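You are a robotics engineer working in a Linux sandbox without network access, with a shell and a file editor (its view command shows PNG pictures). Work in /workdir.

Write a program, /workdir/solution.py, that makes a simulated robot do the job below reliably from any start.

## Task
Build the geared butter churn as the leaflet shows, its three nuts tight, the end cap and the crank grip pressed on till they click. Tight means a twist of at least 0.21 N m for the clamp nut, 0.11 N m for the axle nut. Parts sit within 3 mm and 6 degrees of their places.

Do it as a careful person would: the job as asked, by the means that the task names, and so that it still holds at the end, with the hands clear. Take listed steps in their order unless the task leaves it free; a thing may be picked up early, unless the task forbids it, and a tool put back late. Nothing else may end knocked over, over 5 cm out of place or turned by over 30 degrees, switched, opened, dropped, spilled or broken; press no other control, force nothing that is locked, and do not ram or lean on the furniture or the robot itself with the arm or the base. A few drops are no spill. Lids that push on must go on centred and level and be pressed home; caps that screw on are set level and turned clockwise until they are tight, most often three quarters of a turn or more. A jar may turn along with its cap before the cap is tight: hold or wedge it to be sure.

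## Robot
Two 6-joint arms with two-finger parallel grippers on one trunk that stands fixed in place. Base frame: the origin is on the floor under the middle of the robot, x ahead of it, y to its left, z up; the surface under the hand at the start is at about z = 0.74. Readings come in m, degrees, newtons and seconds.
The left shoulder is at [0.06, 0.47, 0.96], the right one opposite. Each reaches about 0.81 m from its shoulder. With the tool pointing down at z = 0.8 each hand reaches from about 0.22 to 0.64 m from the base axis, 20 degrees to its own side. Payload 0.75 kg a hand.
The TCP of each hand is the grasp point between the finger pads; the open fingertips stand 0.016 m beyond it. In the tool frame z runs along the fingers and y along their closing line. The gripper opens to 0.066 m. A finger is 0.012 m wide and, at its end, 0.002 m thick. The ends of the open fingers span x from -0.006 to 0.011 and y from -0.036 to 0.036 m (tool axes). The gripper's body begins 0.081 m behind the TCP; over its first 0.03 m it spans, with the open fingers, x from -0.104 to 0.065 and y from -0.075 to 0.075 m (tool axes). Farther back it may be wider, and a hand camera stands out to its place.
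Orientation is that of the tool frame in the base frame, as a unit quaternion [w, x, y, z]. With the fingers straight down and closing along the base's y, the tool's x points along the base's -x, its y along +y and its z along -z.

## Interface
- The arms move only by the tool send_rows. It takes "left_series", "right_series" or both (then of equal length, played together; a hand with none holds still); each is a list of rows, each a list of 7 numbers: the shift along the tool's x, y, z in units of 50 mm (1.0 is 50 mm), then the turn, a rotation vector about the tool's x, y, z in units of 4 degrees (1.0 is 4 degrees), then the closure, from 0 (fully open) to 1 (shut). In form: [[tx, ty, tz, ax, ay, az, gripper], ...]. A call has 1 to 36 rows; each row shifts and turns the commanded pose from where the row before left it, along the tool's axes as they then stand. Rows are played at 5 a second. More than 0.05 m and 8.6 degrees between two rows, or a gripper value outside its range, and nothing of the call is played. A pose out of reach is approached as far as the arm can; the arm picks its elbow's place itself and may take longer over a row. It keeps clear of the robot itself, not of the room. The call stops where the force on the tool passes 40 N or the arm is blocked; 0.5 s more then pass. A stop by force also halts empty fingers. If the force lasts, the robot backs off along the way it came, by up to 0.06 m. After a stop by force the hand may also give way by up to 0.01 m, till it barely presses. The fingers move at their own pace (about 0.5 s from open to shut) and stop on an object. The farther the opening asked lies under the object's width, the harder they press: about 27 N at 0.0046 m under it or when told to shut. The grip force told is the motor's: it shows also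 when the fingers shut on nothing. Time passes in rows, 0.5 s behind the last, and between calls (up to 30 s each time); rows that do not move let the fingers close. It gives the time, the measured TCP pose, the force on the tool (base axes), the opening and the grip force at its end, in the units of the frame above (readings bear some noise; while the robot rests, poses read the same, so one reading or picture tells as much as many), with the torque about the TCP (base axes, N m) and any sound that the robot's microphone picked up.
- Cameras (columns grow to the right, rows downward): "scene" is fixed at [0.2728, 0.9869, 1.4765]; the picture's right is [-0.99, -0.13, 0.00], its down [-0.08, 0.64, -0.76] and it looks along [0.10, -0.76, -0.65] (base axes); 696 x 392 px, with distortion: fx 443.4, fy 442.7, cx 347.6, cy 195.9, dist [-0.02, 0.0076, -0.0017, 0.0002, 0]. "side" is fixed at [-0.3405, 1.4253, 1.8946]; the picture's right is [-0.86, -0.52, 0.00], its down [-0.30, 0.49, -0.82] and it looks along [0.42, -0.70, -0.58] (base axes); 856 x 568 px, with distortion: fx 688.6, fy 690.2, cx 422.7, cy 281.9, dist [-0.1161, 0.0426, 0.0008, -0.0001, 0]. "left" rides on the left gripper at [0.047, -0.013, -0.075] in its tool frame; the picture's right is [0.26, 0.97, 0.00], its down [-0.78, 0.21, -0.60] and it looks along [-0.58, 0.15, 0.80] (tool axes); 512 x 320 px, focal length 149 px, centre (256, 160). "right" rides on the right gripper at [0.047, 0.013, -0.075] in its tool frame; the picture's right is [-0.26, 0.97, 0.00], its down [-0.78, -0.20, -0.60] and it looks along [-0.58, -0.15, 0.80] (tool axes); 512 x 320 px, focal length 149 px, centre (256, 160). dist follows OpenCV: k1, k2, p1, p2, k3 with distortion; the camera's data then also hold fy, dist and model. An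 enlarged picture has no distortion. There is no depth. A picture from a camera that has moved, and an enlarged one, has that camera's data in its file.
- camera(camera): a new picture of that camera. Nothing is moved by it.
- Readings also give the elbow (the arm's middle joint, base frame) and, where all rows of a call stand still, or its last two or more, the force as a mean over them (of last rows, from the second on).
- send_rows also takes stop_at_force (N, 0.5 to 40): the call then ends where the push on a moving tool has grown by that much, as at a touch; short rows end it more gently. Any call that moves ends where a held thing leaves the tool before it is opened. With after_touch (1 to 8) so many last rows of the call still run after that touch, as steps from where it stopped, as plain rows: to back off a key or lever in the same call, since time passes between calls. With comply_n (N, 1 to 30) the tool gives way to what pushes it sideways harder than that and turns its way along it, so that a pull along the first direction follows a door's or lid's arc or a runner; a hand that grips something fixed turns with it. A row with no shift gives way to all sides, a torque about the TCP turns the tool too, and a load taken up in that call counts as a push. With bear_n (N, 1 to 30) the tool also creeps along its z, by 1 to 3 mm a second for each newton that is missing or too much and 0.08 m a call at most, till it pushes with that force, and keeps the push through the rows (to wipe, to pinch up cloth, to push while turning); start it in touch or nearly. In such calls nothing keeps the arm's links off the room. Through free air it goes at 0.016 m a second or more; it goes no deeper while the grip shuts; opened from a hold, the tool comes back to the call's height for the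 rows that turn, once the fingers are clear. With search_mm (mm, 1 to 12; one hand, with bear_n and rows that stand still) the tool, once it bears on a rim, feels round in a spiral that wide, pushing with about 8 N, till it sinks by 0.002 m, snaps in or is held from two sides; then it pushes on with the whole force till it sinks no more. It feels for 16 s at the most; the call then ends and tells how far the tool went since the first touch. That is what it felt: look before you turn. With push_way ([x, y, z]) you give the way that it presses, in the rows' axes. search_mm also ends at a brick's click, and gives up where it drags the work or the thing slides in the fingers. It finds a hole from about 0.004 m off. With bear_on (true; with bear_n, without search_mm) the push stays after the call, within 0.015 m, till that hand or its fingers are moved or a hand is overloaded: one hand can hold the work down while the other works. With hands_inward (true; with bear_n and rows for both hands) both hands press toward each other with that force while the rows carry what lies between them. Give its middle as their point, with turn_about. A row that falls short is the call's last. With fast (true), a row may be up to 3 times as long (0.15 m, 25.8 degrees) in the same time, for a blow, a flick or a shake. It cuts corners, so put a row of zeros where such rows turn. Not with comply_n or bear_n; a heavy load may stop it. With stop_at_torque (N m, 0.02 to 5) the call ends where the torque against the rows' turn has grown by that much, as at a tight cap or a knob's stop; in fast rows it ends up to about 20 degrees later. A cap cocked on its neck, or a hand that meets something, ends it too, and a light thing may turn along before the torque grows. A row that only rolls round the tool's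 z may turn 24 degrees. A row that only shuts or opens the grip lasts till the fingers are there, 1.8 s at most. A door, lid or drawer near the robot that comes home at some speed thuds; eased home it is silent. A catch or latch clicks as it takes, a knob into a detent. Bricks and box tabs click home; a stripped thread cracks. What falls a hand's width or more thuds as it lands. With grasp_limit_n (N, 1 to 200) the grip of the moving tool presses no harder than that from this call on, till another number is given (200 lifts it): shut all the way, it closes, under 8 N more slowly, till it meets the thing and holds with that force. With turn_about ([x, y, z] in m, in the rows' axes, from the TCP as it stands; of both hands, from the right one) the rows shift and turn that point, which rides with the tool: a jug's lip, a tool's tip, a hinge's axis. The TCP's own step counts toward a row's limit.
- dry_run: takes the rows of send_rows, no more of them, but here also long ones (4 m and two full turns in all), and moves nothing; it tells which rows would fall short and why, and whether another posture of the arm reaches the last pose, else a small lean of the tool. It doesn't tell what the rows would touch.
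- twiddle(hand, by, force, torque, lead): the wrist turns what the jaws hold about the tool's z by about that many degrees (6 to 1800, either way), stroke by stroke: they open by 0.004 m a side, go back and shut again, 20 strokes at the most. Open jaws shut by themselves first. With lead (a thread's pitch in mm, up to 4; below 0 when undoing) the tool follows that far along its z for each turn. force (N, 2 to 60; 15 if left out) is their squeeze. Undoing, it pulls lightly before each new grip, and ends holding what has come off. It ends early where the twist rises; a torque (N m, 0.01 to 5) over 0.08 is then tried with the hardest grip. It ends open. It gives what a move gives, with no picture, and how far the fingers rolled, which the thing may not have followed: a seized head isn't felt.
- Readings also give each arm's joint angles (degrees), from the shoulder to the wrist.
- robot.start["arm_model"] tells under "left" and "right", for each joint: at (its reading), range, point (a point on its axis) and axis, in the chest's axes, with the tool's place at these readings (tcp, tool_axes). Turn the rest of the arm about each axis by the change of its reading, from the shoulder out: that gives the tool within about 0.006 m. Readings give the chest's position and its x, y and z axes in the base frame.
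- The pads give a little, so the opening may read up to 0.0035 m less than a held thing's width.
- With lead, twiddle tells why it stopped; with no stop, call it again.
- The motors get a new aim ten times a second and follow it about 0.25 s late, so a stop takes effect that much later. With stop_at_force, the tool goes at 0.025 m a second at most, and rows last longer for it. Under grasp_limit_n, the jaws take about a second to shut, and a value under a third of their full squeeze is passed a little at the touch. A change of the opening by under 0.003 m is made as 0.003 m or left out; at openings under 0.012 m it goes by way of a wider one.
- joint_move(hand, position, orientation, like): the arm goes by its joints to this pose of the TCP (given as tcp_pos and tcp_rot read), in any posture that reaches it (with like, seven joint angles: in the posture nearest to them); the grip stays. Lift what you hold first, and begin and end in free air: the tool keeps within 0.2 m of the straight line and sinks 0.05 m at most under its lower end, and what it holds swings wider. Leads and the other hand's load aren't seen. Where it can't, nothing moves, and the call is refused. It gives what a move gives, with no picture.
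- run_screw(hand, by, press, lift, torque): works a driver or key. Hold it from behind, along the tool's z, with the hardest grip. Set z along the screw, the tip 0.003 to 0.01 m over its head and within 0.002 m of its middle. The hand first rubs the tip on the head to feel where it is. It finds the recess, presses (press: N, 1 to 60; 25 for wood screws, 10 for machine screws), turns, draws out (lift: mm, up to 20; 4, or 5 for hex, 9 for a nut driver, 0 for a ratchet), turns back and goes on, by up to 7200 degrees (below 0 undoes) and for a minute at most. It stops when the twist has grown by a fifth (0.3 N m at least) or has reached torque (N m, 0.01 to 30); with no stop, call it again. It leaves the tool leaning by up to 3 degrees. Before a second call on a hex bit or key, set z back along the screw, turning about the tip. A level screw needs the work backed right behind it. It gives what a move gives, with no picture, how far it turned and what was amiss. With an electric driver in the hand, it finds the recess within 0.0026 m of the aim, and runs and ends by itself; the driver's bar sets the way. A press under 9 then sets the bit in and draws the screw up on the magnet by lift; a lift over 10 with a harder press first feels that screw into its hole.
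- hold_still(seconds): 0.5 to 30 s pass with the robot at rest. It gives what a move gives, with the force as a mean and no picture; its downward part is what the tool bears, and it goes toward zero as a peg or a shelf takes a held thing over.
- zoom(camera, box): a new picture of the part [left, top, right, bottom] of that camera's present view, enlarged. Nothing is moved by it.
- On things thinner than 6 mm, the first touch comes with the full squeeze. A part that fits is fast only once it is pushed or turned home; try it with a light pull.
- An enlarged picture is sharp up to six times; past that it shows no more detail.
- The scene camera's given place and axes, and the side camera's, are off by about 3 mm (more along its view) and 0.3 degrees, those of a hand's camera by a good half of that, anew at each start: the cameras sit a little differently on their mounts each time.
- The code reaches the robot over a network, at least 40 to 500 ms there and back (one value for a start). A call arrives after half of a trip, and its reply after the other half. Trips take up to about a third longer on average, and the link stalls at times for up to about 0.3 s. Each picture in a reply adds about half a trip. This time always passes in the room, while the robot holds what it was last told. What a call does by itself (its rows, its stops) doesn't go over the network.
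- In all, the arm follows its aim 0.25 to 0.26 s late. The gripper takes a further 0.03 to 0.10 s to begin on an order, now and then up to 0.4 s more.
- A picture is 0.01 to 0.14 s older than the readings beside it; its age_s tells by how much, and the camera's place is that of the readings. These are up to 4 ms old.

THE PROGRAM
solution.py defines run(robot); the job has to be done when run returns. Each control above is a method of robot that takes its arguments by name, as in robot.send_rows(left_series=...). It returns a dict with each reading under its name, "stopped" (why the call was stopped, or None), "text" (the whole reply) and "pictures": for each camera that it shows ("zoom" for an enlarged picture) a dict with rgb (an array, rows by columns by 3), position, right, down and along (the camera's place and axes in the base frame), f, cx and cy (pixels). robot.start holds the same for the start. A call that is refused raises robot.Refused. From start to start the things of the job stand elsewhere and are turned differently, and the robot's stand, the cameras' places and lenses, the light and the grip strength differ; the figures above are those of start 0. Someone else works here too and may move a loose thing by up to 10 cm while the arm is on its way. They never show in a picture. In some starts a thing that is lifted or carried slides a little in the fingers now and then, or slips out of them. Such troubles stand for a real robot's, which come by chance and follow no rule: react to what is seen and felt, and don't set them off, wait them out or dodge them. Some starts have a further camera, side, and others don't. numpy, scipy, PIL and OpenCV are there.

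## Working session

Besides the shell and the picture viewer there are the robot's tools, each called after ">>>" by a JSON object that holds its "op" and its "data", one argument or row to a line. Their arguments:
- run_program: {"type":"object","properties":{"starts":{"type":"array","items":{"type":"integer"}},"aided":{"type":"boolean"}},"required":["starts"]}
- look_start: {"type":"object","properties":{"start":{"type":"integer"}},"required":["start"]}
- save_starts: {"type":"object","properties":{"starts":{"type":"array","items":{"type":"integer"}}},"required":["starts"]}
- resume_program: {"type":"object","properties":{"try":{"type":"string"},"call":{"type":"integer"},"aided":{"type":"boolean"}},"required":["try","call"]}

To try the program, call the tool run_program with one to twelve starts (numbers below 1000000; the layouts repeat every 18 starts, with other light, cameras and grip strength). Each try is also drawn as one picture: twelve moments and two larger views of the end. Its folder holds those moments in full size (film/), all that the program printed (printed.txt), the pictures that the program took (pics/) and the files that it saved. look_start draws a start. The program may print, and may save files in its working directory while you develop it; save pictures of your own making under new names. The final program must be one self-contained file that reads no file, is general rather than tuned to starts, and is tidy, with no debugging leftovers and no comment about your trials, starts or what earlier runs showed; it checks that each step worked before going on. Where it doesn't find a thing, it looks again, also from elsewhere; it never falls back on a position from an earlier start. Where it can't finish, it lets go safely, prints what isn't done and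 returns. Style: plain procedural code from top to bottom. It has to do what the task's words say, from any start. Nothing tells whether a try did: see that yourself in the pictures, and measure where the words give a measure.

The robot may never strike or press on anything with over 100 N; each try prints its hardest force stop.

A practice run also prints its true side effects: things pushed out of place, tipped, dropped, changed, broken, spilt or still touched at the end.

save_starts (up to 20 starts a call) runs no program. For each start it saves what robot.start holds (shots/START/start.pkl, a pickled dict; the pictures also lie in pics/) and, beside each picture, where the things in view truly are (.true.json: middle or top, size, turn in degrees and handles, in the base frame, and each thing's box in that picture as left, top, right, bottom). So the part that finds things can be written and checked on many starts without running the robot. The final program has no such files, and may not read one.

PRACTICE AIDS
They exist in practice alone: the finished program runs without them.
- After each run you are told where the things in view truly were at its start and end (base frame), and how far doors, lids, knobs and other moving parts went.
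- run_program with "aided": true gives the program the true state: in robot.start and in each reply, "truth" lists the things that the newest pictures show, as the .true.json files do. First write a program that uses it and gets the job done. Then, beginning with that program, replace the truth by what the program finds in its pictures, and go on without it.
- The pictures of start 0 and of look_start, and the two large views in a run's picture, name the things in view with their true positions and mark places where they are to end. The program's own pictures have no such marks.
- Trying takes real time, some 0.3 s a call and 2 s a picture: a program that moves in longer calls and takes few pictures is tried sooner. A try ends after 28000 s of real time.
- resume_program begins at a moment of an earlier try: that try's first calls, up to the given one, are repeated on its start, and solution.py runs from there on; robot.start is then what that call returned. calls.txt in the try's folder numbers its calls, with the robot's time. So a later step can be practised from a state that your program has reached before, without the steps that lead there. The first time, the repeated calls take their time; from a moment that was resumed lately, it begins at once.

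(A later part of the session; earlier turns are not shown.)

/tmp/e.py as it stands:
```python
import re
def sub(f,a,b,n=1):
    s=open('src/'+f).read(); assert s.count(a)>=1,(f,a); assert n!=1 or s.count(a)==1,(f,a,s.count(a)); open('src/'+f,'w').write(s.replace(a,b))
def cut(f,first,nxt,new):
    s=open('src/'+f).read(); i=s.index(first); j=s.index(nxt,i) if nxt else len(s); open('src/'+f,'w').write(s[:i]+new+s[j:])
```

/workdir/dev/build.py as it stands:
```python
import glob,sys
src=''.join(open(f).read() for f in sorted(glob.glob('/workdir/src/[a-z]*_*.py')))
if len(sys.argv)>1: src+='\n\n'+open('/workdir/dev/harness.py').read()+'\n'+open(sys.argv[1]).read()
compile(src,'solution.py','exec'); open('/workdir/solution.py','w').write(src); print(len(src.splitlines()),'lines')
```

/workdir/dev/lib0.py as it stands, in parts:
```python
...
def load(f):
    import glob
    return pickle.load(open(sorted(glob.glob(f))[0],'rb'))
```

```bash
cd /workdir; cat src/j_mount.py
```

```text
# ---------------------------------------------------------------- fitting parts together

SEATED = spread_of(0.7, 0.4, 2, 0.5)
SPUN = spread_of(0.02, 0.02, 3)
STIFFNESS = np.array([0.75, 4.3, 4.3, 0.18, 0.65, 0.18])
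TRIES = ((0, 0, 0), (0, 0, 1), (1, 0, -1), (-1, 0, 2), (0, 1, -2), (0, -1, 3), (1.4, 1.4, -3), (-1.4, -1.4, 4), (1.4, -1.4, -4), (-1.4, 1.4, 5))
WRIGGLES = {"jar": 2, "seal ring": 2, "gear plate": 0.7, "paddle": 8, "large gear": 6}
LANDMARKS = {"paddle": ("stand",), "seal ring": ("stand",), "gear plate": ("paddle",), "clamp nut": ("gear plate",),
             "bush": ("paddle",), "small gear": ("bush", "gear plate"), "end cap": ("small gear", "gear plate"),
             "large gear": ("clamp nut 1", "clamp nut 2", "small gear"), "axle nut": ("large gear",),
             "crank grip": ("gear plate",)}


def fetch(robot, part):
    """Get the part into the left hand, by way of better places if need be. Gives the yaw planned for it on its seat."""
    for count in range(4):
        plan = plan_mount(part, 90 if count > 1 else 38 if part == "jar" else 20)
        if plan and (plan[0] < 4 or count > 1) or not relocate(robot, part):
            break
    plan = plan or plan_mount(part)
    if not plan:
        raise Setback(f"the {part} can't be taken in a way that lets it be fitted")
    take(robot, "left", part, plan[1])
    return plan[2]


def over_seat(part, seat, height):
    """The tool's pose that holds the part so many mm over its seat."""
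    return tool_for(part, world(SEATS[part][0]) @ seat @ shift(z=height * MM))


def off_seat(part):
    """Where the part is from its seat, in mm."""
    return (inverse(world(SEATS[part][0])) @ world(part))[:3, 3] / MM - SEATS[part][1]


def height_over(part):
    return off_seat(part)[2]


def seat_under(part):
    return seat_of(part, heading((inverse(world(SEATS[part][0])) @ world(part))[:3, 0]))


def see_crank(robot):
    """The large gear spins freely, so see how it stands now. Says whether its pin is seen."""
    loosen("large gear", SPUN)
    return look(robot, "left", "large gear") and tell_apart("large gear", picture_of(robot, "left", "large gear"))


def find_crank(robot):
    for side in (0, 100, -100, 160):
        hover_over(robot, "large gear", side)
        look(robot, "left", "gear plate")
        if see_crank(robot):
            return
    raise Setback("the large gear's pin isn't seen")


def look_over(robot, part):
    """See the held part and what it is to go on. Says whether any of that is seen."""
    expect_held(robot, "left", part)
    if part == "axle nut":
        loosen("large gear", SPUN)
    seen = [look(robot, "left", name) for name in LANDMARKS.get(kind(part), ())]
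    return any(seen + [see_crank(robot) if part == "crank grip" else look(robot, "left", SEATS[part][0])])


def meshing(yaw):
    """The large gear's yaw on the plate, near the given one, that puts its teeth into the small gear's gaps."""
    small = heading((inverse(world("gear plate")) @ world("small gear"))[:3, 0])
    return yaw + wrap(-90 + 180 / 28 - (small - 90) * 12 / 28 - yaw, 360 / 28)


def bear(robot, poses, point, force):
    """Take the left tool through the poses while it pushes straight down at the point, which rides with it."""
    tool, axes, points = chain(ARM["left"]["joints"] + ARM["left"]["errors"])
    lead = np.cross(axes, carry(tool, point) - points) @ (-force * UP) / STIFFNESS
    return play(robot, "left", [within_reach("left", T) + lead for T in poses], False)["stopped"]


def relax(robot, hand):
    play(robot, hand, [ARM[hand]["joints"]], False)


def wriggle(robot, part, seat, force):
    """Push the held part down and twist it to and fro. Gives how far it sank."""
    height, twist = height_over(part), WRIGGLES.get(part, 14)
    poses = [over_seat(part, seat @ frame(about_z(twist * k)), height - 0.5) for k in (0, 0.5, 1, 0.5, 0, -0.5, -1, -0.5, 0)]
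    bear(robot, poses, POSE[part][:3, 3], force)
    return height - height_over(part)


def lower(robot, part, seat, top):
    """Let the held part down from this height as far as it goes."""
    _, _, _, entry, rest = SEATS[part]
    for aim in np.r_[np.arange(top - 2, rest - 1, -5), rest - 2.5]:
        if aim < height_over(part) and play(robot, "left", glide("left", over_seat(part, seat, aim), POSE[part][:3, 3]), False)["stopped"]:
            return
        if height_over(part) > max(aim + 4, rest + 1) and wriggle(robot, part, seat, 6) < 1.2:
            if height_over(part) > entry - 3 or height_over(part) < rest + 1.5 or wriggle(robot, part, seat, 11) < 1.2:
                return


def insert(robot, part, yaw):
    """Bring the held part over its seat and lower it there. Where it catches, lift it, look and try a little aside."""
    _, _, clear, entry, rest = SEATS[part]
    seat = seat_of(part, yaw)
    above = over_seat(part, seat, clear + 20)
    travel(robot, "left", shift(*unit(above[:3, 0] * (-1, -1, 0)) * (0.02 if RADIUS[kind(part)] < 0.04 else 0)) @ above)
    if not look_over(robot, part):
        forget("stand")
        raise Setback(f"the place for the {part} isn't seen")
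    settle(robot, "left", over_seat(part, seat, clear + 12), 1.5 * MM, POSE[part][:3, 3])
    height = entry
    for x, y, twist in TRIES:
        look_over(robot, part)
        seat = seat_of(part, {"small gear": yaw + 9 * twist, "large gear": meshing(yaw) + 1.4 * twist}.get(part, yaw))
        seat = shift(x * MM, y * MM) @ seat if height > entry - 6 else seat
        settle(robot, "left", over_seat(part, seat, height + 4), 0.6 * MM, POSE[part][:3, 3])
        lower(robot, part, seat, height)
        height = height_over(part)
        if height < rest + 2:
            return
        if part in ("small gear", "large gear"):
            loosen("paddle", SPUN)
        play(robot, "left", glide("left", raised(world("left"), 0.005)), False)
    raise Setback(f"the {part} doesn't go on")


def let_go(robot, part):
    """Leave the held part on its seat, and see how it sits."""
    relax(robot, "left")
    put(part, SEATS[part][0], raised(seat_under(part), SEATS[part][4] * MM), SEATED)
    release(robot, "left")
    inspect(robot, part)


def hover_over(robot, part, side=0):
    top = carry(world(part), (0, 0, HEIGHT[kind(part)]))
    yaw, height = heading(top - ARM["left"]["shoulder"][:3, 3]) + side, max(top[2] + 0.06, 0.97)
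    rise(robot, "left", height)
    set_opening(robot, "left", FULL_OPENING)
    travel(robot, "left", frame(about_z(yaw) @ DOWN, np.r_[top[:2] - about_z(yaw)[:2, 0] * 0.015, height]))


def inspect(robot, part):
    """Look at a part on the churn, from other sides too if need be. If it isn't seen there, it counts as lost."""
    jump = spread_of(1.5, 3, 5, 3)
    if look(robot, "left", part, jump):
        return
    for side in (0, 80, -80, 0):
        hover_over(robot, part, side)
        loosen("stand", NUDGED)
        if not any([look(robot, "left", name) for name in ("stand", "gear plate") if name != part and "stand" in lineage(name)]):
            forget("stand")
            search(robot)
        elif look(robot, "left", part, jump) or look(robot, "left", part, 9 * jump):
            return
    forget(part)


def on_seat(part):
    """Whether the part is on its seat, or for a nut at least on its thread."""
    off = off_seat(part)
    return PARENT[part] == SEATS[part][0] and norm(off[:2]) < 2.4 and -2.8 < off[2] < SEATS[part][4] + 2.4 \
        and angle_between(POSE[part][:3, 2], UP) < (10 if "nut" in part else 4.5)


def confirm(part):
    if not on_seat(part):
        raise Setback(f"the {part} doesn't sit as it should")


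def mount(robot, part):
    if not on_seat(part):
        insert(robot, part, fetch(robot, part))
        let_go(robot, part)
        confirm(part)


# ---------------------------------------------------------------- pressing on

CLICKED = set()


def clicked(part, since):
    if any("snap" in sound or "click" in sound for sound in HEARD[since:]):
        CLICKED.add(part)
    return part in CLICKED


def press_with_fingertips(robot, part):
    """Shut the fingers and push on the part's top, harder and harder till it clicks."""
    since, tip = len(HEARD), np.array([3.6, 0, 16]) * MM
    R = about_z(heading(-world("left")[:3, 0])) @ DOWN

    def touching(height):
        return frame(R, carry(world(part), (0, 0, HEIGHT[part] + height)) - R @ tip)

    travel(robot, "left", touching(0.03))
    look(robot, "left", part, spread_of(1.5, 2, 2, 1))
    set_opening(robot, "left", 0)
    settle(robot, "left", touching(0.005), 0.6 * MM, tip)
    play(robot, "left", glide("left", touching(-0.002), tip), False)
    for force in (8, 13, 18, 23, 27, 31, 35, 38):
        sunk = (touching(0) - world("left"))[2, 3]
        if clicked(part, since) or sunk > 0.007 or bear(robot, [touching(-sunk)] * 2, tip, force):
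            break
    clicked(part, since)
    relax(robot, "left")
    play(robot, "left", line("left", world("left"), raised(world("left"), 0.035), 0.008), False)
    set_opening(robot, "left", 0.04)
    inspect(robot, part)


def press_on(robot, part):
    if not on_seat(part):
        CLICKED.discard(part)
        if part == "crank grip":
            find_crank(robot)
        yaw, since = fetch(robot, part), len(HEARD)
        insert(robot, part, yaw)
        for force in (8, 11, 14, 17):
            if not clicked(part, since) and height_over(part) > -2:
                bear(robot, [over_seat(part, seat_under(part), 0)] * 2, POSE[part][:3, 3], force)
        clicked(part, since)
        let_go(robot, part)
        confirm(part)
    if part not in CLICKED:
        press_with_fingertips(robot, part)
        confirm(part)
    if part not in CLICKED:
        raise Setback(f"the {part} doesn't click")
    if part == "end cap":
        loosen("paddle", 4 * SPUN)
        look(robot, "left", "small gear")


# ---------------------------------------------------------------- screwing

# For each kind of nut: its thread's pitch (mm), the twist at which it is tight (N m), the twist that a degree
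# more may add by then, and the squeeze (N) to begin tightening with.
THREADS = {"clamp nut": (1.25, 0.21, 0.03, 30), "axle nut": (1.0, 0.11, 0.08, 17)}
STROKE = 150


def open_around(robot, part):
    set_opening(robot, "left", (HOLDS[kind(part)][1] + 9) * MM)


def on_nut(part, yaw):
    nut = world(PARENT[part]) @ standing(*POSE[part][:3, 3])
    return nut @ tool_on((0, 0, 4 * MM), yaw - heading(nut[:3, 0]), 0, 1.0)


def grip_nut(robot, part, start, squeeze):
    """Open, roll the wrist to its start, centre on the nut and grip it."""
    open_around(robot, part)
    yaw = heading(world(part)[:3, 3] - ARM["left"]["shoulder"][:3, 3]) - start
    if norm((world(part) - world("left"))[:2, 3]) > 0.008:
        travel(robot, "left", raised(on_nut(part, yaw), 0.03))
        look(robot, "left", "gear plate")
    roll(robot, "left", start - ARM["left"]["joints"][5])
    loosen(part, spread_of(0.05, 0.1, 1, 0.5))
    if not look(robot, "left", part, spread_of(1.5, 3, 1, 2)):
        release(robot, "left")
        inspect(robot, part)
        raise Setback(f"the {part} isn't seen on its thread")
    if (world("left") - on_nut(part, yaw))[2, 3] > 0.012:
        settle(robot, "left", raised(on_nut(part, heading(-world("left")[:3, 0])), 0.012), 1.0 * MM)
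        look(robot, "left", part)
    settle(robot, "left", on_nut(part, heading(-world("left")[:3, 0])), 0.8 * MM)
    set_opening(robot, "left", 0, grasp_limit_n=squeeze)


def twist_reading(robot, degrees):
    """Roll the wrist on by so much, and read the twist that it then gives."""
    reply = roll(robot, "left", degrees)
    if reply["stopped"]:
        raise Setback(reply["stopped"])
    return float(np.array(reply["left_torque"]) @ -world("left")[:3, 2])


def idle_twist(robot):
    """What the wrist reads when it turns nothing."""
    roll(robot, "left", -ARM["left"]["joints"][5] / 2)
    return np.mean([twist_reading(robot, 3) for _ in range(9)][1:])


def run_down(robot, part, height, idle):
    """Turn the nut with a light grip till it is so many mm over its seat, or meets the seat.
    Near the seat the turns are short, since fingers that slip far round a nut work it out of their grip."""
    arm, pitch = ARM["left"], THREADS[kind(part)][0]
    for _ in range(16):
        grip_nut(robot, part, -STROKE, 15)
        width, met = arm["opening"], False
        while not met and arm["joints"][5] < STROKE - 12 and arm["opening"] > width - 1.5 * MM:
            before, free = arm["joints"][5], (height_over(part) - max(height, 2.8)) / pitch * 360
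            met = twist_reading(robot, np.clip(free, 23, min(93, STROKE + 12 - before))) > idle + 0.1
            POSE[part] = raised(POSE[part], (before - arm["joints"][5]) / 360 * pitch * MM)
            if height_over(part) < height + 0.1 or met and height_over(part) < 3:
                return
    raise Setback(f"the {part} doesn't run down its thread")


def start_nut(robot, part, height):
    """Put the nut on and run it most of the way down. One clamp nut alone on its seat would lever the plate up."""
    mount(robot, part)
    run_down(robot, part, height, idle_twist(robot))
    release(robot, "left")


def tighten(robot, part):
    """Turn the nut in small steps till the twist, less what the idle wrist reads, is well over what is asked."""
    arm, (_, needed, rise_per_degree, squeeze) = ARM["left"], THREADS[kind(part)]
    mount(robot, part)
    idle = idle_twist(robot)
    run_down(robot, part, -2.5, idle)
    for count in range(8):
        grip_nut(robot, part, -70, squeeze + 5 * count)
        twists, goal, end = [0.5 * needed] * 2, max(1.4 - 0.08 * count, 1.15) * needed + 0.02, 20
        width = arm["opening"]
        while arm["joints"][5] < end and np.mean(twists[-2:]) < goal and arm["opening"] > width - 1.5 * MM:
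            twists.append(twist_reading(robot, np.clip((goal - max(twists[-2:])) / rise_per_degree, 0.8, 7)) - idle)
            end = 140 if np.mean(twists[-4:]) < 0.6 * needed else min(end, arm["joints"][5] + 45)
        relax(robot, "left")
        if np.mean(twists[-2:]) >= goal:
            release(robot, "left")
            inspect(robot, part)
            if on_seat(part) and height_over(part) < 3:
                return
            raise Setback(f"the {part} binds before its seat")
    raise Setback(f"the {part} doesn't get tight")
```

```bash
cd /workdir; cat src/f_look.py src/g_find.py
```

```text
# ---------------------------------------------------------------- looking

LENS = {}
LEAST_MATCH = {"jar": 0.22, "gear plate": 0.35}
FLOOR = spread_of(0.12, 0.15)


def eye_of(camera):
    return camera + " camera" if camera in HANDS else camera


def snapshot(robot, camera, box=None):
    if box is None:
        raw = robot.camera(camera=camera)["pictures"][camera]
    else:
        raw = robot.zoom(camera=camera, box=[float(v) for v in box])["pictures"]["zoom"]
    return dict(as_picture(raw), camera=camera, T=world(eye_of(camera)))


def close_up(robot, camera, points, margin):
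    """An enlarged picture of the points with so many metres around them."""
    lens = dict(LENS[camera], T=world(eye_of(camera)))
    size = np.array(lens["rgb"].shape[1::-1], float)
    uv = np.clip(project(lens, points), 0, size)
    border = margin * lens["f"] / norm(points.mean(0) - lens["T"][:3, 3]) + 3
    half = size / 2 * np.clip(((np.ptp(uv, axis=0) + 2 * border) / size).max(), 1 / 6, 1)
    middle = np.clip((uv.min(0) + uv.max(0)) / 2, half, size - half)
    return snapshot(robot, camera, np.r_[middle - half, middle + half] if half[0] < 0.45 * size[0] else None)


def cover_for(name, camera, without=()):
    """All the triangles that may stand between the camera and the thing."""
    tris = [carry(world(other), SHAPES[kind(other)]["tris"]) for other in known_things(without) if other != name]
    if camera in HANDS:
        tris.append(carry(world(camera), fingers_shape(ARM[camera]["opening"] - 0.6 * MM)["tris"] * (1.04, 1, 1) + (0, 0, 0.5 * MM)))
    return np.concatenate(tris + [NOTHING])


def examine(name, pics, extra=0.0):
    """Fit the thing where it is believed to be. The pictures are from one camera that hasn't moved since."""
    camera = pics[0]["camera"]
    for pic in pics:
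        pic["T"] = world(eye_of(camera))
    return fit(SHAPES[kind(name)], world(name), pics, doubt_between(name, eye_of(camera)) + extra, cover_for(name, camera))


def convincing(name, found):
    return found["match"] > LEAST_MATCH.get(name, 0.42) and found["seen"] > 60


def observe(name, pics, jump=None):
    """Learn the thing's place from the pictures. jump: the covariance of a shift that it may have had unseen."""
    found = examine(name, pics)
    if jump is not None:
        axes = np.kron(np.eye(2), world(PARENT[name])[:3, :3])
        farther = examine(name, pics, axes @ jump @ axes.T)
        if convincing(name, farther) and farther["match"] > found["worth"] + 0.06:
            loosen(name, jump)
            found = farther
    if convincing(name, found):
        learn(name, eye_of(pics[0]["camera"]), found, FLOOR)
    return convincing(name, found)


def picture_of(robot, camera, name, jump=None):
    spread = doubt_between(name, eye_of(camera)) + (0 if jump is None else jump)
    return close_up(robot, camera, carry(world(name), CLOUDS[kind(name)]), 2.2 * np.sqrt(np.linalg.eigvalsh(spread[:3, :3]).max()))


def look(robot, camera, name, jump=None):
    return observe(name, [picture_of(robot, camera, name, jump)], jump)


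def calibrate_camera(robot, hand):
    """Learn from the fingers' outline how the camera sits on the hand."""
    for opening in (0.024, FULL_OPENING):
        set_opening(robot, hand, opening)
        pics = [snapshot(robot, hand), snapshot(robot, hand, (164, 80, 348, 195))]
        found = fit(fingers_shape(ARM[hand]["opening"]), world(hand), pics[::-1], doubt_between(hand, eye_of(hand)))
        if found["match"] > 0.4:
            learn(hand, eye_of(hand), found, spread_of(0.15, 0.3))
            ARM[hand]["calibrated"] = True


def begin(start):
    for table in (PARENT, POSE, ARM, LENS):
        table.clear()
    DOUBT[:] = 0
    for name in PARTS + ("leaflet",):
        put(name, None, np.eye(4), 0)
        forget(name)
    for camera, raw in start["pictures"].items():
        LENS[camera] = as_picture(raw)
        if camera not in HANDS:
            put(camera, None, LENS[camera]["T"], spread_of(3, 0.3, rise=6, R=LENS[camera]["T"][:3, :3]))
    chest = frame(np.array(start["chest axes"]).T, start["chest position"])
    for hand in HANDS:
        shoulder = chest @ shift(0.06, 0.47 * SIDE[hand])
        q = angles(inverse(shoulder) @ read_pose(start, hand))
        ARM[hand] = {"shoulder": shoulder, "joints": q, "errors": np.zeros(6), "aim": q, "bias": np.zeros(6),
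                     "closure": 0.0, "opening": start[hand + "_gripper_width"], "calibrated": False}
        put(hand + " shoulder", None, shoulder, spread_of(8, 0.3))
        put(hand + " flange", hand + " shoulder", chain(q)[0], np.diag(np.radians([1.5, 1, 1, 3.5, 2.2, 2.6]) ** 2))
        put(hand, hand + " flange", np.eye(4), FLEX)
        mount = about_z(-14.86 * SIDE[hand]) @ about_y(-36.66) @ about_z(90)
        put(eye_of(hand), hand, frame(mount, (0.047, -0.0126 * SIDE[hand], -0.075)), spread_of(2, 0.25))


# ---------------------------------------------------------------- finding things

CELL = 3 * MM
GROUND = np.stack(np.meshgrid(np.arange(0.18, 0.9, CELL), np.arange(-0.66, 0.8, CELL), [TABLE], indexing="ij"), -1)[:, :, 0]

# For each kind: its colour, and the height and the inner and outer radius of the patch that it makes from above (mm).
PATCHES = {
    "stand": (BLUE, 14, 0, 66),
    "gear plate": (BLUE, 11, 0, 50),
    "seal ring": (ORANGE, 8, 43, 52),
    "large gear": (RED, 8, 0, 34),
    "paddle": (WOOD, 35, 0, 34),
    "bush": (GREEN, 11, 0, 12),
    "end cap": (RED, 8, 0, 8),
    "clamp nut": (BRASS, 11, 0, 14),
    "crank grip": (WOOD, 11, 0, 14),
    "axle nut": (BLACK, 11, 0, 12),
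    "small gear": (WHITE, 6, 0, 18),
    "jar": (GLASS, 50, 0, 48),
}


def ramp(values, low, high):
    return np.clip((values - low) / (high - low), 0, 1).astype(np.float32)


def blotted(pic, tris):
    """The pixels that the triangles cover."""
    mask = np.zeros(pic["rgb"].shape[:2], np.uint8)
    tris = tris[((tris - pic["T"][:3, 3]) @ pic["T"][:3, 2]).min(1) > 0.003]
    for corners in np.clip(project(pic, tris.reshape(-1, 3)), -5000, 5000).reshape(-1, 3, 2):
        cv2.fillConvexPoly(mask, np.round(corners).astype(np.int32), 1)
    return mask


def from_above(pic, image, height=0.0):
    """The image laid out over the table at this height; zero where the picture doesn't reach."""
    points = GROUND.reshape(-1, 3) + UP * height
    return (sample(image, project(pic, points)).T * in_view(pic, points)).T.reshape(GROUND.shape[:2] + image.shape[2:])


def tones_of(pic):
    """Brightness, redness and blueness against the table top around each pixel."""
    tones = cv2.transform(np.log(cv2.GaussianBlur(pic["rgb"].astype(np.float32), (0, 0), 0.6) + 14), TONES)
    top = from_above(pic, tones)[20:200, 80:-80].reshape(-1, 3)
    top = np.median(top[top[:, 0] >= np.percentile(top[:, 0], 95) - 0.6], axis=0) if top.any() else tones.mean((0, 1))
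    soft = cv2.blur(tones, (5, 5)) - top
    bare = ((np.linalg.norm(soft[:, :, 1:], axis=2) < 0.1) & (soft[:, :, 0] > -0.6)).astype(np.float32)[:, :, None]
    spread = [cv2.blur(cv2.blur(image, (71, 71)), (71, 71)) for image in ((tones - top) * bare, bare.repeat(3, 2))]
    return (tones - top - spread[0] / (spread[1] + 0.02)).astype(np.float32)


def coloured(tones, colour):
    """How much each pixel looks like the colour."""
    bright, tint = tones[..., 0], tones[..., 1:]
    grey = ramp(np.linalg.norm(tint, axis=-1), 0.45, 0.25)
    if colour == BLACK:
        return ramp(bright, -0.25, -0.55) * ramp(np.linalg.norm(tint - (0, 0.15), axis=-1), 0.55, 0.35)
    if colour == WHITE:
        return ramp(np.abs(bright + 0.02), 0.04, 0.14) * ramp(bright, -0.9, -0.5) * grey
    if colour == GLASS:
        return ramp(-tint[..., 0], -0.02, 0.09) * ramp(bright, -0.5, -0.3) * grey
    size, way = norm(TINTS[colour]), unit(TINTS[colour])
    along, across = tint @ way, np.abs(tint @ (way[::-1] * (1, -1)))
    return ramp(along / size, 0.2, 0.55) * ramp(across / (np.abs(along) + 0.15), 0.5, 0.25) * ramp(along / size, 3, 2)


def ring_mean(image, inner, outer):
    steps = np.arange(-int(outer * MM / CELL) - 1, int(outer * MM / CELL) + 2) * CELL / MM
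    radius = np.hypot(*np.meshgrid(steps, steps))
    kernel = ramp(radius, outer + 1.5, outer - 1.5) * (radius >= inner)
    return cv2.filter2D(image, -1, kernel / kernel.sum(), borderType=cv2.BORDER_CONSTANT)


def hints(pic, tones, free, name):
    """The likeliest few (score, point) for a patch like the part's on the table, among the free pixels."""
    colour, height, inner, outer = PATCHES[name]
    bare = ramp(np.linalg.norm(tones[..., 1:], axis=-1), 0.2, 0.1) * ramp(tones[..., 0], -0.6, -0.35)
    own = coloured(tones, colour)
    patch, around, bare = np.moveaxis(from_above(pic, np.dstack([own * free, own, bare]), height * MM), 2, 0)
    rim = (1.25 * outer + 6, 1.25 * outer + 20)
    score = (ring_mean(patch, inner, outer) - ring_mean(around, *rim)) * ramp(ring_mean(bare, *rim), 0.1, 0.7)
    found = []
    while len(found) < 4 and score.max() > 0.15:
        best = np.unravel_index(np.argmax(score), score.shape)
        found.append((float(score[best]), GROUND[best] + UP * height * MM))
        score[np.linalg.norm(GROUND - GROUND[best], axis=2) < (outer + 12) * MM] = 0
    return found


def on_table(part, pose):
    """The pose with the part's lowest point on the table."""
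    return raised(pose, TABLE - carry(pose, CLOUDS[kind(part)])[:, 2].min())


def postures(part, point):
    """Poses of the part around the point: those that it is laid out in, and those that it may fall into."""
    name = kind(part)
    yaws = {"stand": range(-80, 100, 20), "gear plate": range(0, 360, 20), "paddle": range(0, 90, 22)}.get(name, (0,))
    erect = [about_z(heading(POSE[part][:3, 0]) + yaw) for yaw in yaws]
    lying = [about_z(yaw) @ about_y(87 if name == "crank grip" else 90) @ about_z(45) for yaw in range(0, 360, 20)]
    fallen = [R @ about_x(180) for R in erect] * (name != "paddle") + lying * bool(RADIUS[name] < 1.2 * HEIGHT[name])
    groups = (lying + erect, fallen[:1]) if name == "crank grip" else (erect, fallen * (name != "stand"))
    return [[on_table(name, frame(R, point - R[:, 2] * HEIGHT[name] * (0.25 if name == "paddle" else 0.5))) for R in group] for group in groups]


def pin_scores(pic):
    """For each tooth's turn of the large gear, how much its face lacks red where the pin would then show."""
    pose = world("large gear")
    eye = carry(inverse(pose), pic["T"][:3, 3])
    pin = np.array([(x, CRANK + y, z) for x, y in circle(1.5, 6) for z in range(13, 27, 2)]) * MM
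    points = np.concatenate([pin @ about_z(k * 360 / 28).T for k in range(28)])
    behind = eye + (points - eye) * (eye[2] - 8 * MM) / (eye[2] - points[:, 2:])
    cover = cover_for("large gear", pic["camera"])
    free = cv2.erode(1 - blotted(pic, cover[carry(inverse(pose), cover)[:, :, 2].max(1) > 9 * MM]), np.ones((9, 9)))
    points = carry(pose, points)
    uv = project(pic, points)
    usable = sample(free, uv) * in_view(pic, points) * (np.hypot(behind[:, 0], behind[:, 1]) < 31.5 * MM)
    redness = np.log(cv2.GaussianBlur(pic["rgb"].astype(np.float32), (0, 0), 1.5) + 14) @ TONES[1].astype(np.float32)
    width = int(0.011 * pic["f"] / norm(eye)) | 1
    around = sample(cv2.dilate(redness, np.ones((width, width))), uv)
    return (usable * (ramp(1 - sample(redness, uv) / np.maximum(around, 0.3), 0.2, 0.55) - 0.15)).reshape(28, -1).mean(1)


def bore_scores(pic):
    """For each tooth's turn of the small gear, how well its square bore fits."""
    shape, cover = SHAPES["small gear"], cover_for("small gear", pic["camera"])
    bore = dict(shape, strength=1.0 * (np.abs(shape["edges"][:, 0, :2]).max(1) < 4 * MM))
    poses = [world("small gear") @ standing(0, 0, 0, yaw) for yaw in (0, 30, 60)]
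    return [refine(bore, pose, [pic], spread_of(0.3, 0.3), pose, cover, (2, 1.5))["worth"] for pose in poses]


TELLTALES = {"large gear": (pin_scores, 360 / 28), "small gear": (bore_scores, 30)}


def tell_apart(gear, pic):
    """A gear turned by a tooth looks the same but for one feature. Go by that feature, and say whether it is plain."""
    pic["T"], (scores_of, tooth) = world(eye_of(pic["camera"])), TELLTALES[gear]
    scores = scores_of(pic)
    best = int(np.argmax(scores)) * (max(scores) > scores[0] + 0.1)
    POSE[gear] = POSE[gear] @ standing(0, 0, 0, best * tooth)
    return scores[best] > 0.3


def identify(robot, camera, part, point):
    """Take a close look at a hint, and learn the part's pose if it is there, with all that sits on it."""
    name, eye, last = kind(part), eye_of(camera), POSE[part]
    shape = joined(*[placed(SHAPES[kind(other)], inverse(last) @ world(other)) for other in PARTS if part in lineage(other)])
    usual, fallen = postures(part, point)
    loose = spread_of(60, 1.5 if name == "crank grip" else 0.05, 9, 0.5 if name == "crank grip" else 0.1)
    put(part, None, usual[0], loose)
    ray, slack = unit(point - world(eye)[:3, 3]), (1.5 + 0.2 * PATCHES[name][3]) * MM
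    sighted = np.kron(np.diag([1, 0]), np.eye(3) - np.outer(ray, ray)) / slack ** 2
    spread = np.linalg.inv(np.linalg.inv(doubt_between(part, eye)) + sighted)
    pic = close_up(robot, camera, np.concatenate([carry(pose, shape["edges"][:, 0]) for pose in usual]), 2 * slack)
    cover, fits = cover_for(part, camera, [part]), []
    for poses, penalty in ((usual, 0), (fallen, 0.1)):
        if not any(found["match"] > 0.7 for _, _, found in fits):
            found = [fit(shape, pose, [pic], spread, cover, 1 + (len(poses) < 3)) for pose in poses]
            fits += [(f["worth"] - penalty, pose, f) for f, pose in zip(found, poses)]
    worth, POSE[part], found = max(fits, key=lambda f: f[0])
    if worth < (0.3 if part == "jar" else 0.5) or found["seen"] < 60:
        POSE[part] = last
        forget(part)
        return False
    learn(part, eye, found, FLOOR)
    if part in TELLTALES:
        tell_apart(part, pic)
    return True


def find_leaflet(pic, tones):
    """The easel faces the robot, and its board is the one large field of fine print."""
    bright = tones[:, :, 0]
    contrast = np.sqrt(np.maximum(cv2.blur(bright ** 2, (9, 9)) - cv2.blur(bright, (9, 9)) ** 2, 0))
    busy = ramp(contrast, 0.05, 0.15) * ramp(cv2.dilate(bright, np.ones((9, 9))), -0.4, -0.15)
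    u, v = np.meshgrid(np.linspace(-1.25, 1.25, 11), np.linspace(-1.25, 1.25, 9))
    points = np.stack([210 * u, 75 * v - 18, 131 * v + 134], -1).reshape(-1, 3) * MM
    reach = np.maximum(np.abs(u), np.abs(v)).ravel()
    weights = (reach < 0.95) / (reach < 0.95).sum() - (reach > 1.2) / (reach > 1.2).sum()
    poses = [standing(x, y, TABLE, yaw) for x in np.arange(0.55, 1.0, 0.03) for y in np.arange(-0.6, 0.61, 0.03) for yaw in range(-120, -55, 10)]
    spots = np.concatenate([carry(pose, points) for pose in poses])
    scores = (sample(busy, project(pic, spots)) * in_view(pic, spots)).reshape(len(poses), -1) @ weights
    eye = eye_of(pic["camera"])
    put("leaflet", None, poses[np.argmax(scores)], spread_of(20, 0.05, 5, 0.5))
    found = examine("leaflet", [pic])
    if scores.max() > 0.25 and found["match"] > 0.5:
        learn("leaflet", eye, found, spread_of(3, 1))
    else:
        forget("leaflet")


def missing():
    return sorted((part for part in PARTS if part in LOST), key=lambda part: list(PATCHES).index(kind(part)))


def scan(robot, camera):
    """Look through the camera for all that hasn't been found."""
    pic = snapshot(robot, camera)
    tones = tones_of(pic)
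    if "leaflet" in LOST:
        find_leaflet(pic, tones)
    for part in missing():
        pic["T"] = world(eye_of(camera))
        free = 1 - cv2.dilate(blotted(pic, cover_for(part, camera)), np.ones((5, 5))).astype(np.float32)
        last = carry(world(part), (0, 0, PATCHES[kind(part)][1] * MM))
        points = [last] * bool(part == "stand" and last[2] > TABLE and in_view(pic, last)[0])
        any(identify(robot, camera, part, point) for point in points + [point for _, point in hints(pic, tones, free, kind(part))])


STATIONS = (("left", 0.34, 0.33), ("right", 0.34, -0.12), ("left", 0.36, 0.08), ("left", 0.34, 0.6), ("right", 0.34, -0.38),
            ("left", 0.5, 0.38), ("right", 0.48, -0.1), ("left", 0.24, 0.2), ("right", 0.3, 0.1), ("left", 0.48, 0.15))


def visit(robot, hand, x, y):
    """Hold the hand's camera high over a place, and square it with the things that are known there."""
    make_way(robot, hand)
    yaw = heading((x, y) - ARM[hand]["shoulder"][:2, 3]) / 2
    travel(robot, hand, frame(about_z(yaw) @ about_y(-20) @ DOWN, (x, y, 1.06)))
    if not ARM[hand]["calibrated"]:
        calibrate_camera(robot, hand)
    if not held_by(hand):
        set_opening(robot, hand, FULL_OPENING)
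    lens = dict(LENS[hand], T=world(eye_of(hand)))
    ranked = sorted((name for name in known_things(HANDS) if name in PARTS), key=lambda name: list(PATCHES).index(kind(name)))
    for name in ranked:
        spot = world(name)[:3, 3]
        if in_view(lens, spot, 25)[0] and project(lens, spot)[0, 1] < 175 and norm(spot - lens["T"][:3, 3]) < 0.62:
            look(robot, hand, name)


def search(robot, least=0):
    """Look from one place after another till everything is found, and from so many places at least."""
    for count, (hand, x, y) in enumerate(STATIONS):
        for camera in LENS:
            if missing() and camera not in HANDS:
                scan(robot, camera)
        if not missing() and count >= least:
            return
        visit(robot, hand, x, y)
        scan(robot, hand)
    if missing():
        raise Unseen(f"the {missing()[0]} isn't to be seen")
```

```bash
cd /workdir; cat dev/mk.sh dev/p.sh; cat dev/harness.py | head -170; ls dev
```

```text
#!/bin/bash
# usage: mk.sh 'go(robot, ...)'
cd /workdir; (cat dev/xbase.py; cat dev/extra.py 2>/dev/null; echo "def run(robot): ${1:-go(robot)}") > /tmp/x.py; python3 dev/build.py /tmp/x.py
#!/bin/bash
# p.sh RUN_start : condensed log
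grep -v "send_rows {'stops so far': [^,]*, [^,]*}$\|\] scan " /workdir/runs/$1/$( [ -f /workdir/runs/$1/log.txt ] && echo log || echo printed).txt | sed "s/, 'stops so far.*//; s/ T\[[^]]*\]//; s/ g[0-9]*$//; s/\[ */[/g; s/  */ /g" | cut -c1-${2:-170}
import pickle, os, sys, traceback
from PIL import Image as _I
np.set_printoptions(suppress=True,linewidth=220,precision=2)
U6=np.array([1e3,1e3,1e3,57.3,57.3,57.3]); _N={'churn stand':'stand','churn jar':'jar','churn paddle':'paddle','shaft bush':'bush'}
DEV={'calls':0,'pic':0,'truth':{},'t0':time.time(),'clock':0,'verbose':1}
def truth_poses(truth):
    out={}; k=0
    for t in truth or []:
        n=_N.get(t['name'],t['name'])
        if n=='clamp nut': k+=1; n+=' %d'%k
        c=np.array(t['centre']); R=about_z(t['yaw'])
        if n=='crank grip' and t['tilt']>45: R=R@about_y(-87); c=c-R[:,2]*0.024
        else: c[2]=t['foot_top_z'][0]
        if n=='gear plate': c-=R[:,1]*0.009
        out[n]=frame(R,c)
    return out
def vlog(*a):
    with open('v.txt','a') as f: print('[%d %.0fs]'%(DEV['calls'],DEV['clock']),*a,file=f)
def log(*a): print('[%d %.0fs]'%(DEV['calls'],DEV['clock']),*a,flush=True); vlog(*a)
class Rec:
    def __init__(s,r): s.r=r; s.start=r.start; s.Refused=r.Refused; DEV['truth']=r.start.get('truth')
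    def __getattr__(s,k):
        f=getattr(s.r,k)
        def g(**kw):
            r=f(**kw); DEV['calls']+=1; DEV['clock']=r.get('clock',DEV['clock'])
            if 'left_ft_force' in r:
                DEV['last']=r
                if k=='send_rows' and not r['stopped'] and DEV.get('loads'):
                    h='left' if 'left_series' in kw else 'right'
                    open('loads.txt','a').write(' '.join('%.4f'%v for v in np.r_[DEV['calls'],h=='left',ARM[h]['aim'],angles(inverse(ARM[h]['shoulder'])@read_pose(r,h)),r[h+'_ft_force'],r[h+'_torque']])+'\n')
            if r.get('truth'): DEV['truth']=r['truth']
            odd={a:str(b)[:75] for a,b in r.items() if not a.startswith(('left','right','chest','stopped ')) and a not in('clock','text','pictures','truth','stops so far') and b}
            if odd: (vlog if 'torque grew' in str(odd) else log)(k,odd)
            return r
        return g
def show(name,pics,found):
    DEV['pic']+=1; p=pics[0]; im=np.clip(p['rgb']*1.25,0,255).astype(np.uint8)
    for m in found['views'][:1]:
        uv,_=on_picture(m,found['pose'])
        for (u,v),w in zip(np.round(uv).astype(int),m['weight']):
            if 0<=v<im.shape[0] and 0<=u<im.shape[1]: im[v,u]=(0,255,255) if w>0.6 else (255,0,255)
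    s='%d %s %.2f'%(DEV['pic'],name,found['match']); cv2.putText(im,s,(3,14),0,0.5,(0,0,0),3); cv2.putText(im,s,(3,14),0,0.5,(255,255,255),1)
    _I.fromarray(im).save('o%03d.jpg'%DEV['pic'],quality=92)
    if DEV.get('keep',0)>1 or found['match']<0.45: pickle.dump(dict(name=name,pics=[{k:v for k,v in q.items() if k!='slopes'} for q in pics],state=state(),pose=found['pose']),open('o%03d.pkl'%DEV['pic'],'wb'))
def state(): return pickle.loads(pickle.dumps(dict(PARENT=PARENT,POSE=POSE,ARM=ARM,LOST=LOST,CLICKED=CLICKED,DOUBT=DOUBT.copy(),step=DEV.get('step'))))
def restore(s):
    for k in ('PARENT','POSE','ARM','LOST','CLICKED'): globals()[k].clear(); globals()[k].update(s[k])
    DOUBT[:]=s['DOUBT']; DEV['step']=s.get('step')
def checkpoint(tag,quiet=False):
    s=state(); s['calls']=DEV['calls']; s['LENS']={k:dict(v,slopes={},rgb=v['rgb'].shape) for k,v in LENS.items()}; os.makedirs('cp',exist_ok=True); pickle.dump(s,open('cp/%s.pkl'%tag,'wb'))
    if not quiet: log('CHECKPOINT',tag)
def _saving(f):
    def g(*a,**k):
        if DEV.get('keep'): checkpoint(DEV['calls'],True)
        return f(*a,**k)
    return g
travel=_saving(travel); set_opening=_saving(set_opening)
def resume(f):
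    s=pickle.load(open(f,'rb')); restore(s); LENS.update({k:dict(v,rgb=np.zeros(v['rgb'],np.uint8) if isinstance(v['rgb'],tuple) else v['rgb']) for k,v in s['LENS'].items()}); DEV['calls']=s['calls']
_examine=examine
def examine(name,pics,extra=0.0):
    T=world(name); f=_examine(name,pics,extra)
    if np.ndim(extra):
        if f['match']>DEV['worth']+0.04: vlog('    wide m%.2f'%f['match'],(gap(T,f['pose'])*U6).round(1))
        return f
    DEV['worth']=f['worth']; show(name,pics,f)
    (log if DEV['verbose'] else vlog)(' o%d'%DEV['pic'],pics[0]['camera'],name,'m%.2f'%f['match'],'n%d'%f['seen'],'z%.1f'%(pics[0]['f']/LENS[pics[0]['camera']]['f']),'d',(gap(T,f['pose'])*U6).round(1),'s%.0f'%((f['match']-f['worth'])/0.004))
    return f
def tell(*names):
    for t in DEV['truth'] or []:
        n=_N.get(t['name'],t['name'])
        if n in names: vlog('  truth',n,t['centre'],'yaw',t['yaw'],'tilt',t['tilt'],t['foot_top_z'])
def force(hand):
    r=DEV['last']; return 'F%s T%s w%.1f g%.0f'%(r[hand+'_ft_force'],r[hand+'_torque'],r[hand+'_gripper_width']*1e3,r[hand+'_gripper_force'])
__pycache__
build.py
fake.py
harness.py
kin1.py
kin2.py
kin3.py
kin4.py
layouts.py
lib0.py
lint.py
mk.sh
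ov.py
p.sh
plot.py
sf.py
shapefit.py
t_easel.py
t_ekf.py
t_fit.py
t_hints.py
t_pin.py
t_pin_data.py
t_plan.py
vt.py
x1.py
x2.py
x3.py
x4.py
x5.py
x6.py
x7.py
x8.py
x9.py
xbase.py
```

```bash
cd /workdir; cat dev/xbase.py | head -90; python3 - <<'E'
import pickle,glob,json,numpy as np
s=pickle.load(open('shots/0/start.pkl','rb'))
for j in s['arm_model']['left']['joints'] if 'joints' in s['arm_model']['left'] else s['arm_model']['left']: print(j)
E
```

```text
def spy(name,after=None):
    f=globals()[name]
    def g(*a,**k):
        r=f(*a,**k); after(r,*a); return r
    globals()[name]=g
def tl(T): return angle_between(T[:3,2],-UP)*(1 if T[2,0]<0.01 else -1)
def verr(part):
    L=[t for t in DEV['truth'] or [] if _N.get(t['name'],t['name'])==kind(part)]
    if not L: return ''
    T=world(part); c=carry(T,(0,9*MM*(part=='gear plate'),HEIGHT[kind(part)]/2)); t=min(L,key=lambda t:norm(c-t['centre']))
    return 'err %s yaw %.0f/%.0f tilt %.0f/%.0f'%(((c-t['centre'])*1e3).round(),heading(T[:3,0]),t['yaw'],angle_between(T[:3,2],UP),t['tilt'])
spy('lower',lambda r,robot,part,seat,top: log('lower',part,'from %.1f'%top,(gap(world(SEATS[part][0])@seat,world(part))*U6).round(1),force('left')))
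spy('wriggle',lambda r,robot,part,seat,f: vlog('  wriggle %d sank %.1f'%(f,r),off_seat(part).round(1),force('left')))
spy('bear',lambda r,robot,poses,point,f: len(poses)<3 and log('  bear %d z %.1f'%(f,world('left')[2,3]*1e3),force('left')))
spy('take',lambda r,robot,hand,part,hold: log('took',hand,part,'tilt %.0f'%tl(world(hand)),'in hand',(gap(inverse(hold),POSE[part])*U6).round(1),'w%.1f'%(ARM[hand]['opening']*1e3)))
spy('set_down',lambda r,robot,hand,part,place: log('set down',part,(gap(place,world(part))*U6).round(1),(world(part)[:2,3]*1e3).round(),verr(part)))
spy('drag',lambda r,robot,rod,way,track,tool: log('dragged',way,'%d mm'%(15*len(track)-15),(gap(track[-1],world('stand'))*U6).round(1),(world('stand')[:2,3]*1e3).round(),verr('stand')))
spy('inspect',lambda r,robot,part: (log('seated',part,off_seat(part).round(1),'%.1f deg'%angle_between(POSE[part][:3,2],UP),part in LOST and 'LOST' or '',verr(part)),tell(kind(part))))
spy('run_down',lambda r,robot,part,h,idle: log('run down',part,'%.1f'%height_over(part),'idle %.2f'%idle))
spy('grip_nut',lambda r,robot,part,*a: (vlog('nut',off_seat(part).round(1),force('left')),tell(kind(part))))
spy('twist_reading',lambda r,robot,d: (d<8 and d!=3 and print('%.0f'%(100*r),end=' '),vlog('   twist %.1f %.2f'%(d,r))))
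spy('identify',lambda r,robot,camera,part,point: vlog('identify',camera,part,(point[:2]*1e3).round(),r and verr(part),DEV['fits']) or DEV.update(fits=''))
spy('search',lambda r,robot,*a: a and [vlog(' at',p,(world(p)[:2,3]*1e3).round(),verr(p)) for p in PARTS] and log('surveyed',[p for p in LOST]))
spy('scan',lambda r,robot,camera: log('scan',camera,'missing',missing()))
DEV['fits']=''
for _k,(_f,_t) in list(TELLTALES.items()): TELLTALES[_k]=((lambda f,k:lambda pic:(lambda s:(vlog('tell_apart',k,pic['camera'],'%.2f'%s[0],int(np.argmax(s)),np.sort(s)[-3:].round(2)),s)[1])(f(pic)))(_f,_k),_t)
_fit=fit
def fit(shape,pose,pics,*a,**k):
    f=_fit(shape,pose,pics,*a,**k)
    if sys._getframe(1).f_code.co_name in('identify','<listcomp>'):
        DEV['fits']+=' %.0f'%(100*f['match'])
        if f['match']>0.4: show('id',pics,f)
    return f
_persevere=persevere
def persevere(robot,step,*a):
    names=[s[1:] for s in STEPS]
    if (step,)+a in names: DEV['step']=names.index((step,)+a); checkpoint('step%d'%DEV['step'],True); log('STEP',DEV['step'],*a,'real %.0f'%(time.time()-DEV['t0']))
    return _persevere(robot,step,*a)
_recover=recover
def recover(robot): checkpoint('rec%d'%DEV['calls'],True); log('RECOVER'); _recover(robot)
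_run=run
def go(robot,f=None,last=99,mend=False):
    out=sys.stdout; sys.stdout=open('log.txt','w')
    try: go2(robot,f,last,mend)
    finally:
        sys.stdout.close(); sys.stdout=out; seen={}
        for l in open('log.txt'):
            if l.startswith(('Setback','Not done')) or 'thud' in l or 'crack' in l: l=l.strip().replace('Setback: ','')[:70]; seen[l]=seen.get(l,0)+1
        print('real %.0f; '%(time.time()-DEV['t0'])+'; '.join('%dx %s'%(n,l) for l,n in list(seen.items())[:9]))
def go2(robot,f,last,mend):
    robot=Rec(robot); DEV['verbose']=0; DEV['keep']=1
    if f is None and last==99: return _run(robot)
    if f: resume(f)
    else: begin(robot.start); persevere(robot,search,2); DEV['step']=0
    if mend: recover(robot)
    for s in STEPS[DEV['step']:last+1]:
        if not persevere(robot,*s[1:]): break
    if last>=14: withdraw(robot)
at
range
point
axis
slides
tcp
tool_axes
```

```bash
cd /workdir; cat dev/t_plan.py | head -60; cat dev/fake.py | head -90; ls /tmp/e.py
```

```text
from layouts import *
import os
def setup(s):
    st=pk(f'/workdir/shots/{s}/start.pkl'); begin(st); k=0
    for t in layout(s):
        n=nm(t)
        if n=='clamp nut': k+=1; n+=' %d'%k
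        if n in PARTS:
            T=truth_pose(t)
            if n=='gear plate': T=T@shift(y=0.0015)
            put(n,None,T,spread_of(1,1))
        elif 'leaflet' in SHAPES: put(n,None,standing(*t['centre'][:2],TABLE,t['yaw']),spread_of(1,1))
def tl(T): return angle_between(T[:3,2],-UP)*(1 if T[2,0]<0.01 else -1)
def mv(part,out,keep=()):
    p=plan_move(part,keep)
    if not p: out.append('NOMOVE '+part); return False
    c,hand,hold,place=p; out.append('%s:%s%.0f/%.0f>(%.2f,%.2f)c%.1f'%(''.join(w[0] for w in part.split())+('' if ' ' in part else part[1:3]),hand[0],tl(world(part)@hold),tl(place@hold),*place[:2,3],c)); put(part,None,place,spread_of(1,1)); return True
def sim(s):
    setup(s); out=[]; t0=time.time()
    for k in range(3):
        p=plan_drag()
        if not p: out.append('NODRAG'); break
        c,rod,way,track,bl,tool=p; d=0.015*(len(track)-1)
        if tool is None: break
        out.append('DRAG way%d d%.2f t%.0f c%.1f ->(%.2f,%.2f,%.0f) far%.3f'%(way,d,tl(tool),c,*track[-1][:2,3],heading(track[-1][:3,0]),stretch('left',rods_of(track[-1])).max()))
        for b in bl+[h for h in hemmed_in(track[-1]) if h not in bl]: mv(b,out,track)
        put('stand',None,track[-1],spread_of(1,1)); out.append('|')
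    for b in hemmed_in(world('stand')): mv(b,out)
    out.append('||')
    for part in PARTS[1:]:
        for k in range(4):
            p=plan_mount(part,(38 if part=='jar' else 20) if k<2 else 90)
            if p and (p[0]<4 or k>=2) or not mv(part,out): break
        if not p: p=plan_mount(part)
        if not p: out.append('FAIL '+part); p=(0,np.eye(4),0)
        elif p[0]>2.5: out.append('[%s t%.0f c%.1f]'%(part,tl(world(part)@p[1]),p[0]))
        put(part,SEATS[part][0],seat_of(part,p[2]),spread_of(1,1))
    print(s,'%.0fs'%(time.time()-t0),' '.join(out),flush=True)
if __name__=='__main__':
    for s in (map(int,sys.argv[1:]) if sys.argv[1:] else range(18)): sim(s)
# kinematic stand-in that only exercises the code paths
import sys,os,pickle,json,glob,numpy as np,cv2
os.makedirs('/tmp/fake',exist_ok=True); os.chdir('/tmp/fake')
G={}; exec(compile(open('/workdir/solution.py').read(),'/workdir/solution.py','exec'),G); globals().update({k:v for k,v in G.items() if k!='__builtins__'})
s=int(sys.argv[1]); st=pickle.load(open(f'/workdir/shots/{s}/start.pkl','rb')); T={}
for f in glob.glob(f'/workdir/shots/{s}/pics/*.true.json'):
    for t in json.load(open(f))['things']: T[t['name'],tuple(t['centre'])]=t
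class R:
    class Refused(Exception): pass
    start=dict(st,truth=list(T.values())); P={h:read_pose(st,h) for h in HANDS}; W={h:0.066 for h in HANDS}; clock=0
    def camera(s,camera): return {'pictures':{camera:st['pictures'][camera]}}
    def zoom(s,camera,box):
        p=st['pictures'][camera]; h,w=p['rgb'].shape[:2]; k=w/(box[2]-box[0]); s.clock+=0.3
        return {'pictures':{'zoom':dict(p,rgb=cv2.warpAffine(p['rgb'],np.array([[k,0,-k*box[0]+(k-1)/2],[0,k,-k*box[1]+(k-1)/2]]),(w,h),flags=cv2.INTER_CUBIC),f=p['f']*k,fy=p.get('fy',p['f'])*k,cx=(p['cx']-box[0])*k,cy=(p['cy']-box[1])*k)}}
    def send_rows(s,**kw):
        r={'stopped':None}
        for h in HANDS:
            for row in kw.get(h+'_series',[]):
                assert norm(row[:3])<=1.0 and (norm(row[3:6])<=2.15 or norm(row[:5])==0 and abs(row[5])<=6),row
                s.P[h]=s.P[h]@frame(turn(np.radians(np.array(row[3:6])*4)),np.array(row[:3])*0.05); s.W[h]=max(0.066*(1-row[6]),0.0075); s.clock+=0.2
            q=Rotation.from_matrix(s.P[h][:3,:3]).as_quat()
            r.update({h+'_tcp_pos':s.P[h][:3,3].tolist(),h+'_tcp_rot':[q[3],*q[:3]],h+'_gripper_width':s.W[h],h+'_ft_force':[0,0,0],h+'_torque':[0,0,0.4*(s.W[h]<0.01)],h+'_gripper_force':0})
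        s.clock+=0.7; r['clock']=s.clock
        if sys._getframe(3).f_code.co_name=='bear' and np.random.rand()<0.15: r['heard']='snap'
        return r
G['look']=lambda *a,**k:True; G['tell_apart']=lambda *a:True; G['calibrate_camera']=lambda *a:0
_scan=G['scan']
def scan(robot,c):
    if c not in HANDS and R.clock==0 and len(sys.argv)>2: return _scan(robot,c)
    for n,P in truth_poses(R.start['truth']).items():
        if n in LOST: put(n,None,P,spread_of(1,1))
G['scan']=scan
G['go'](R())
/tmp/e.py
```

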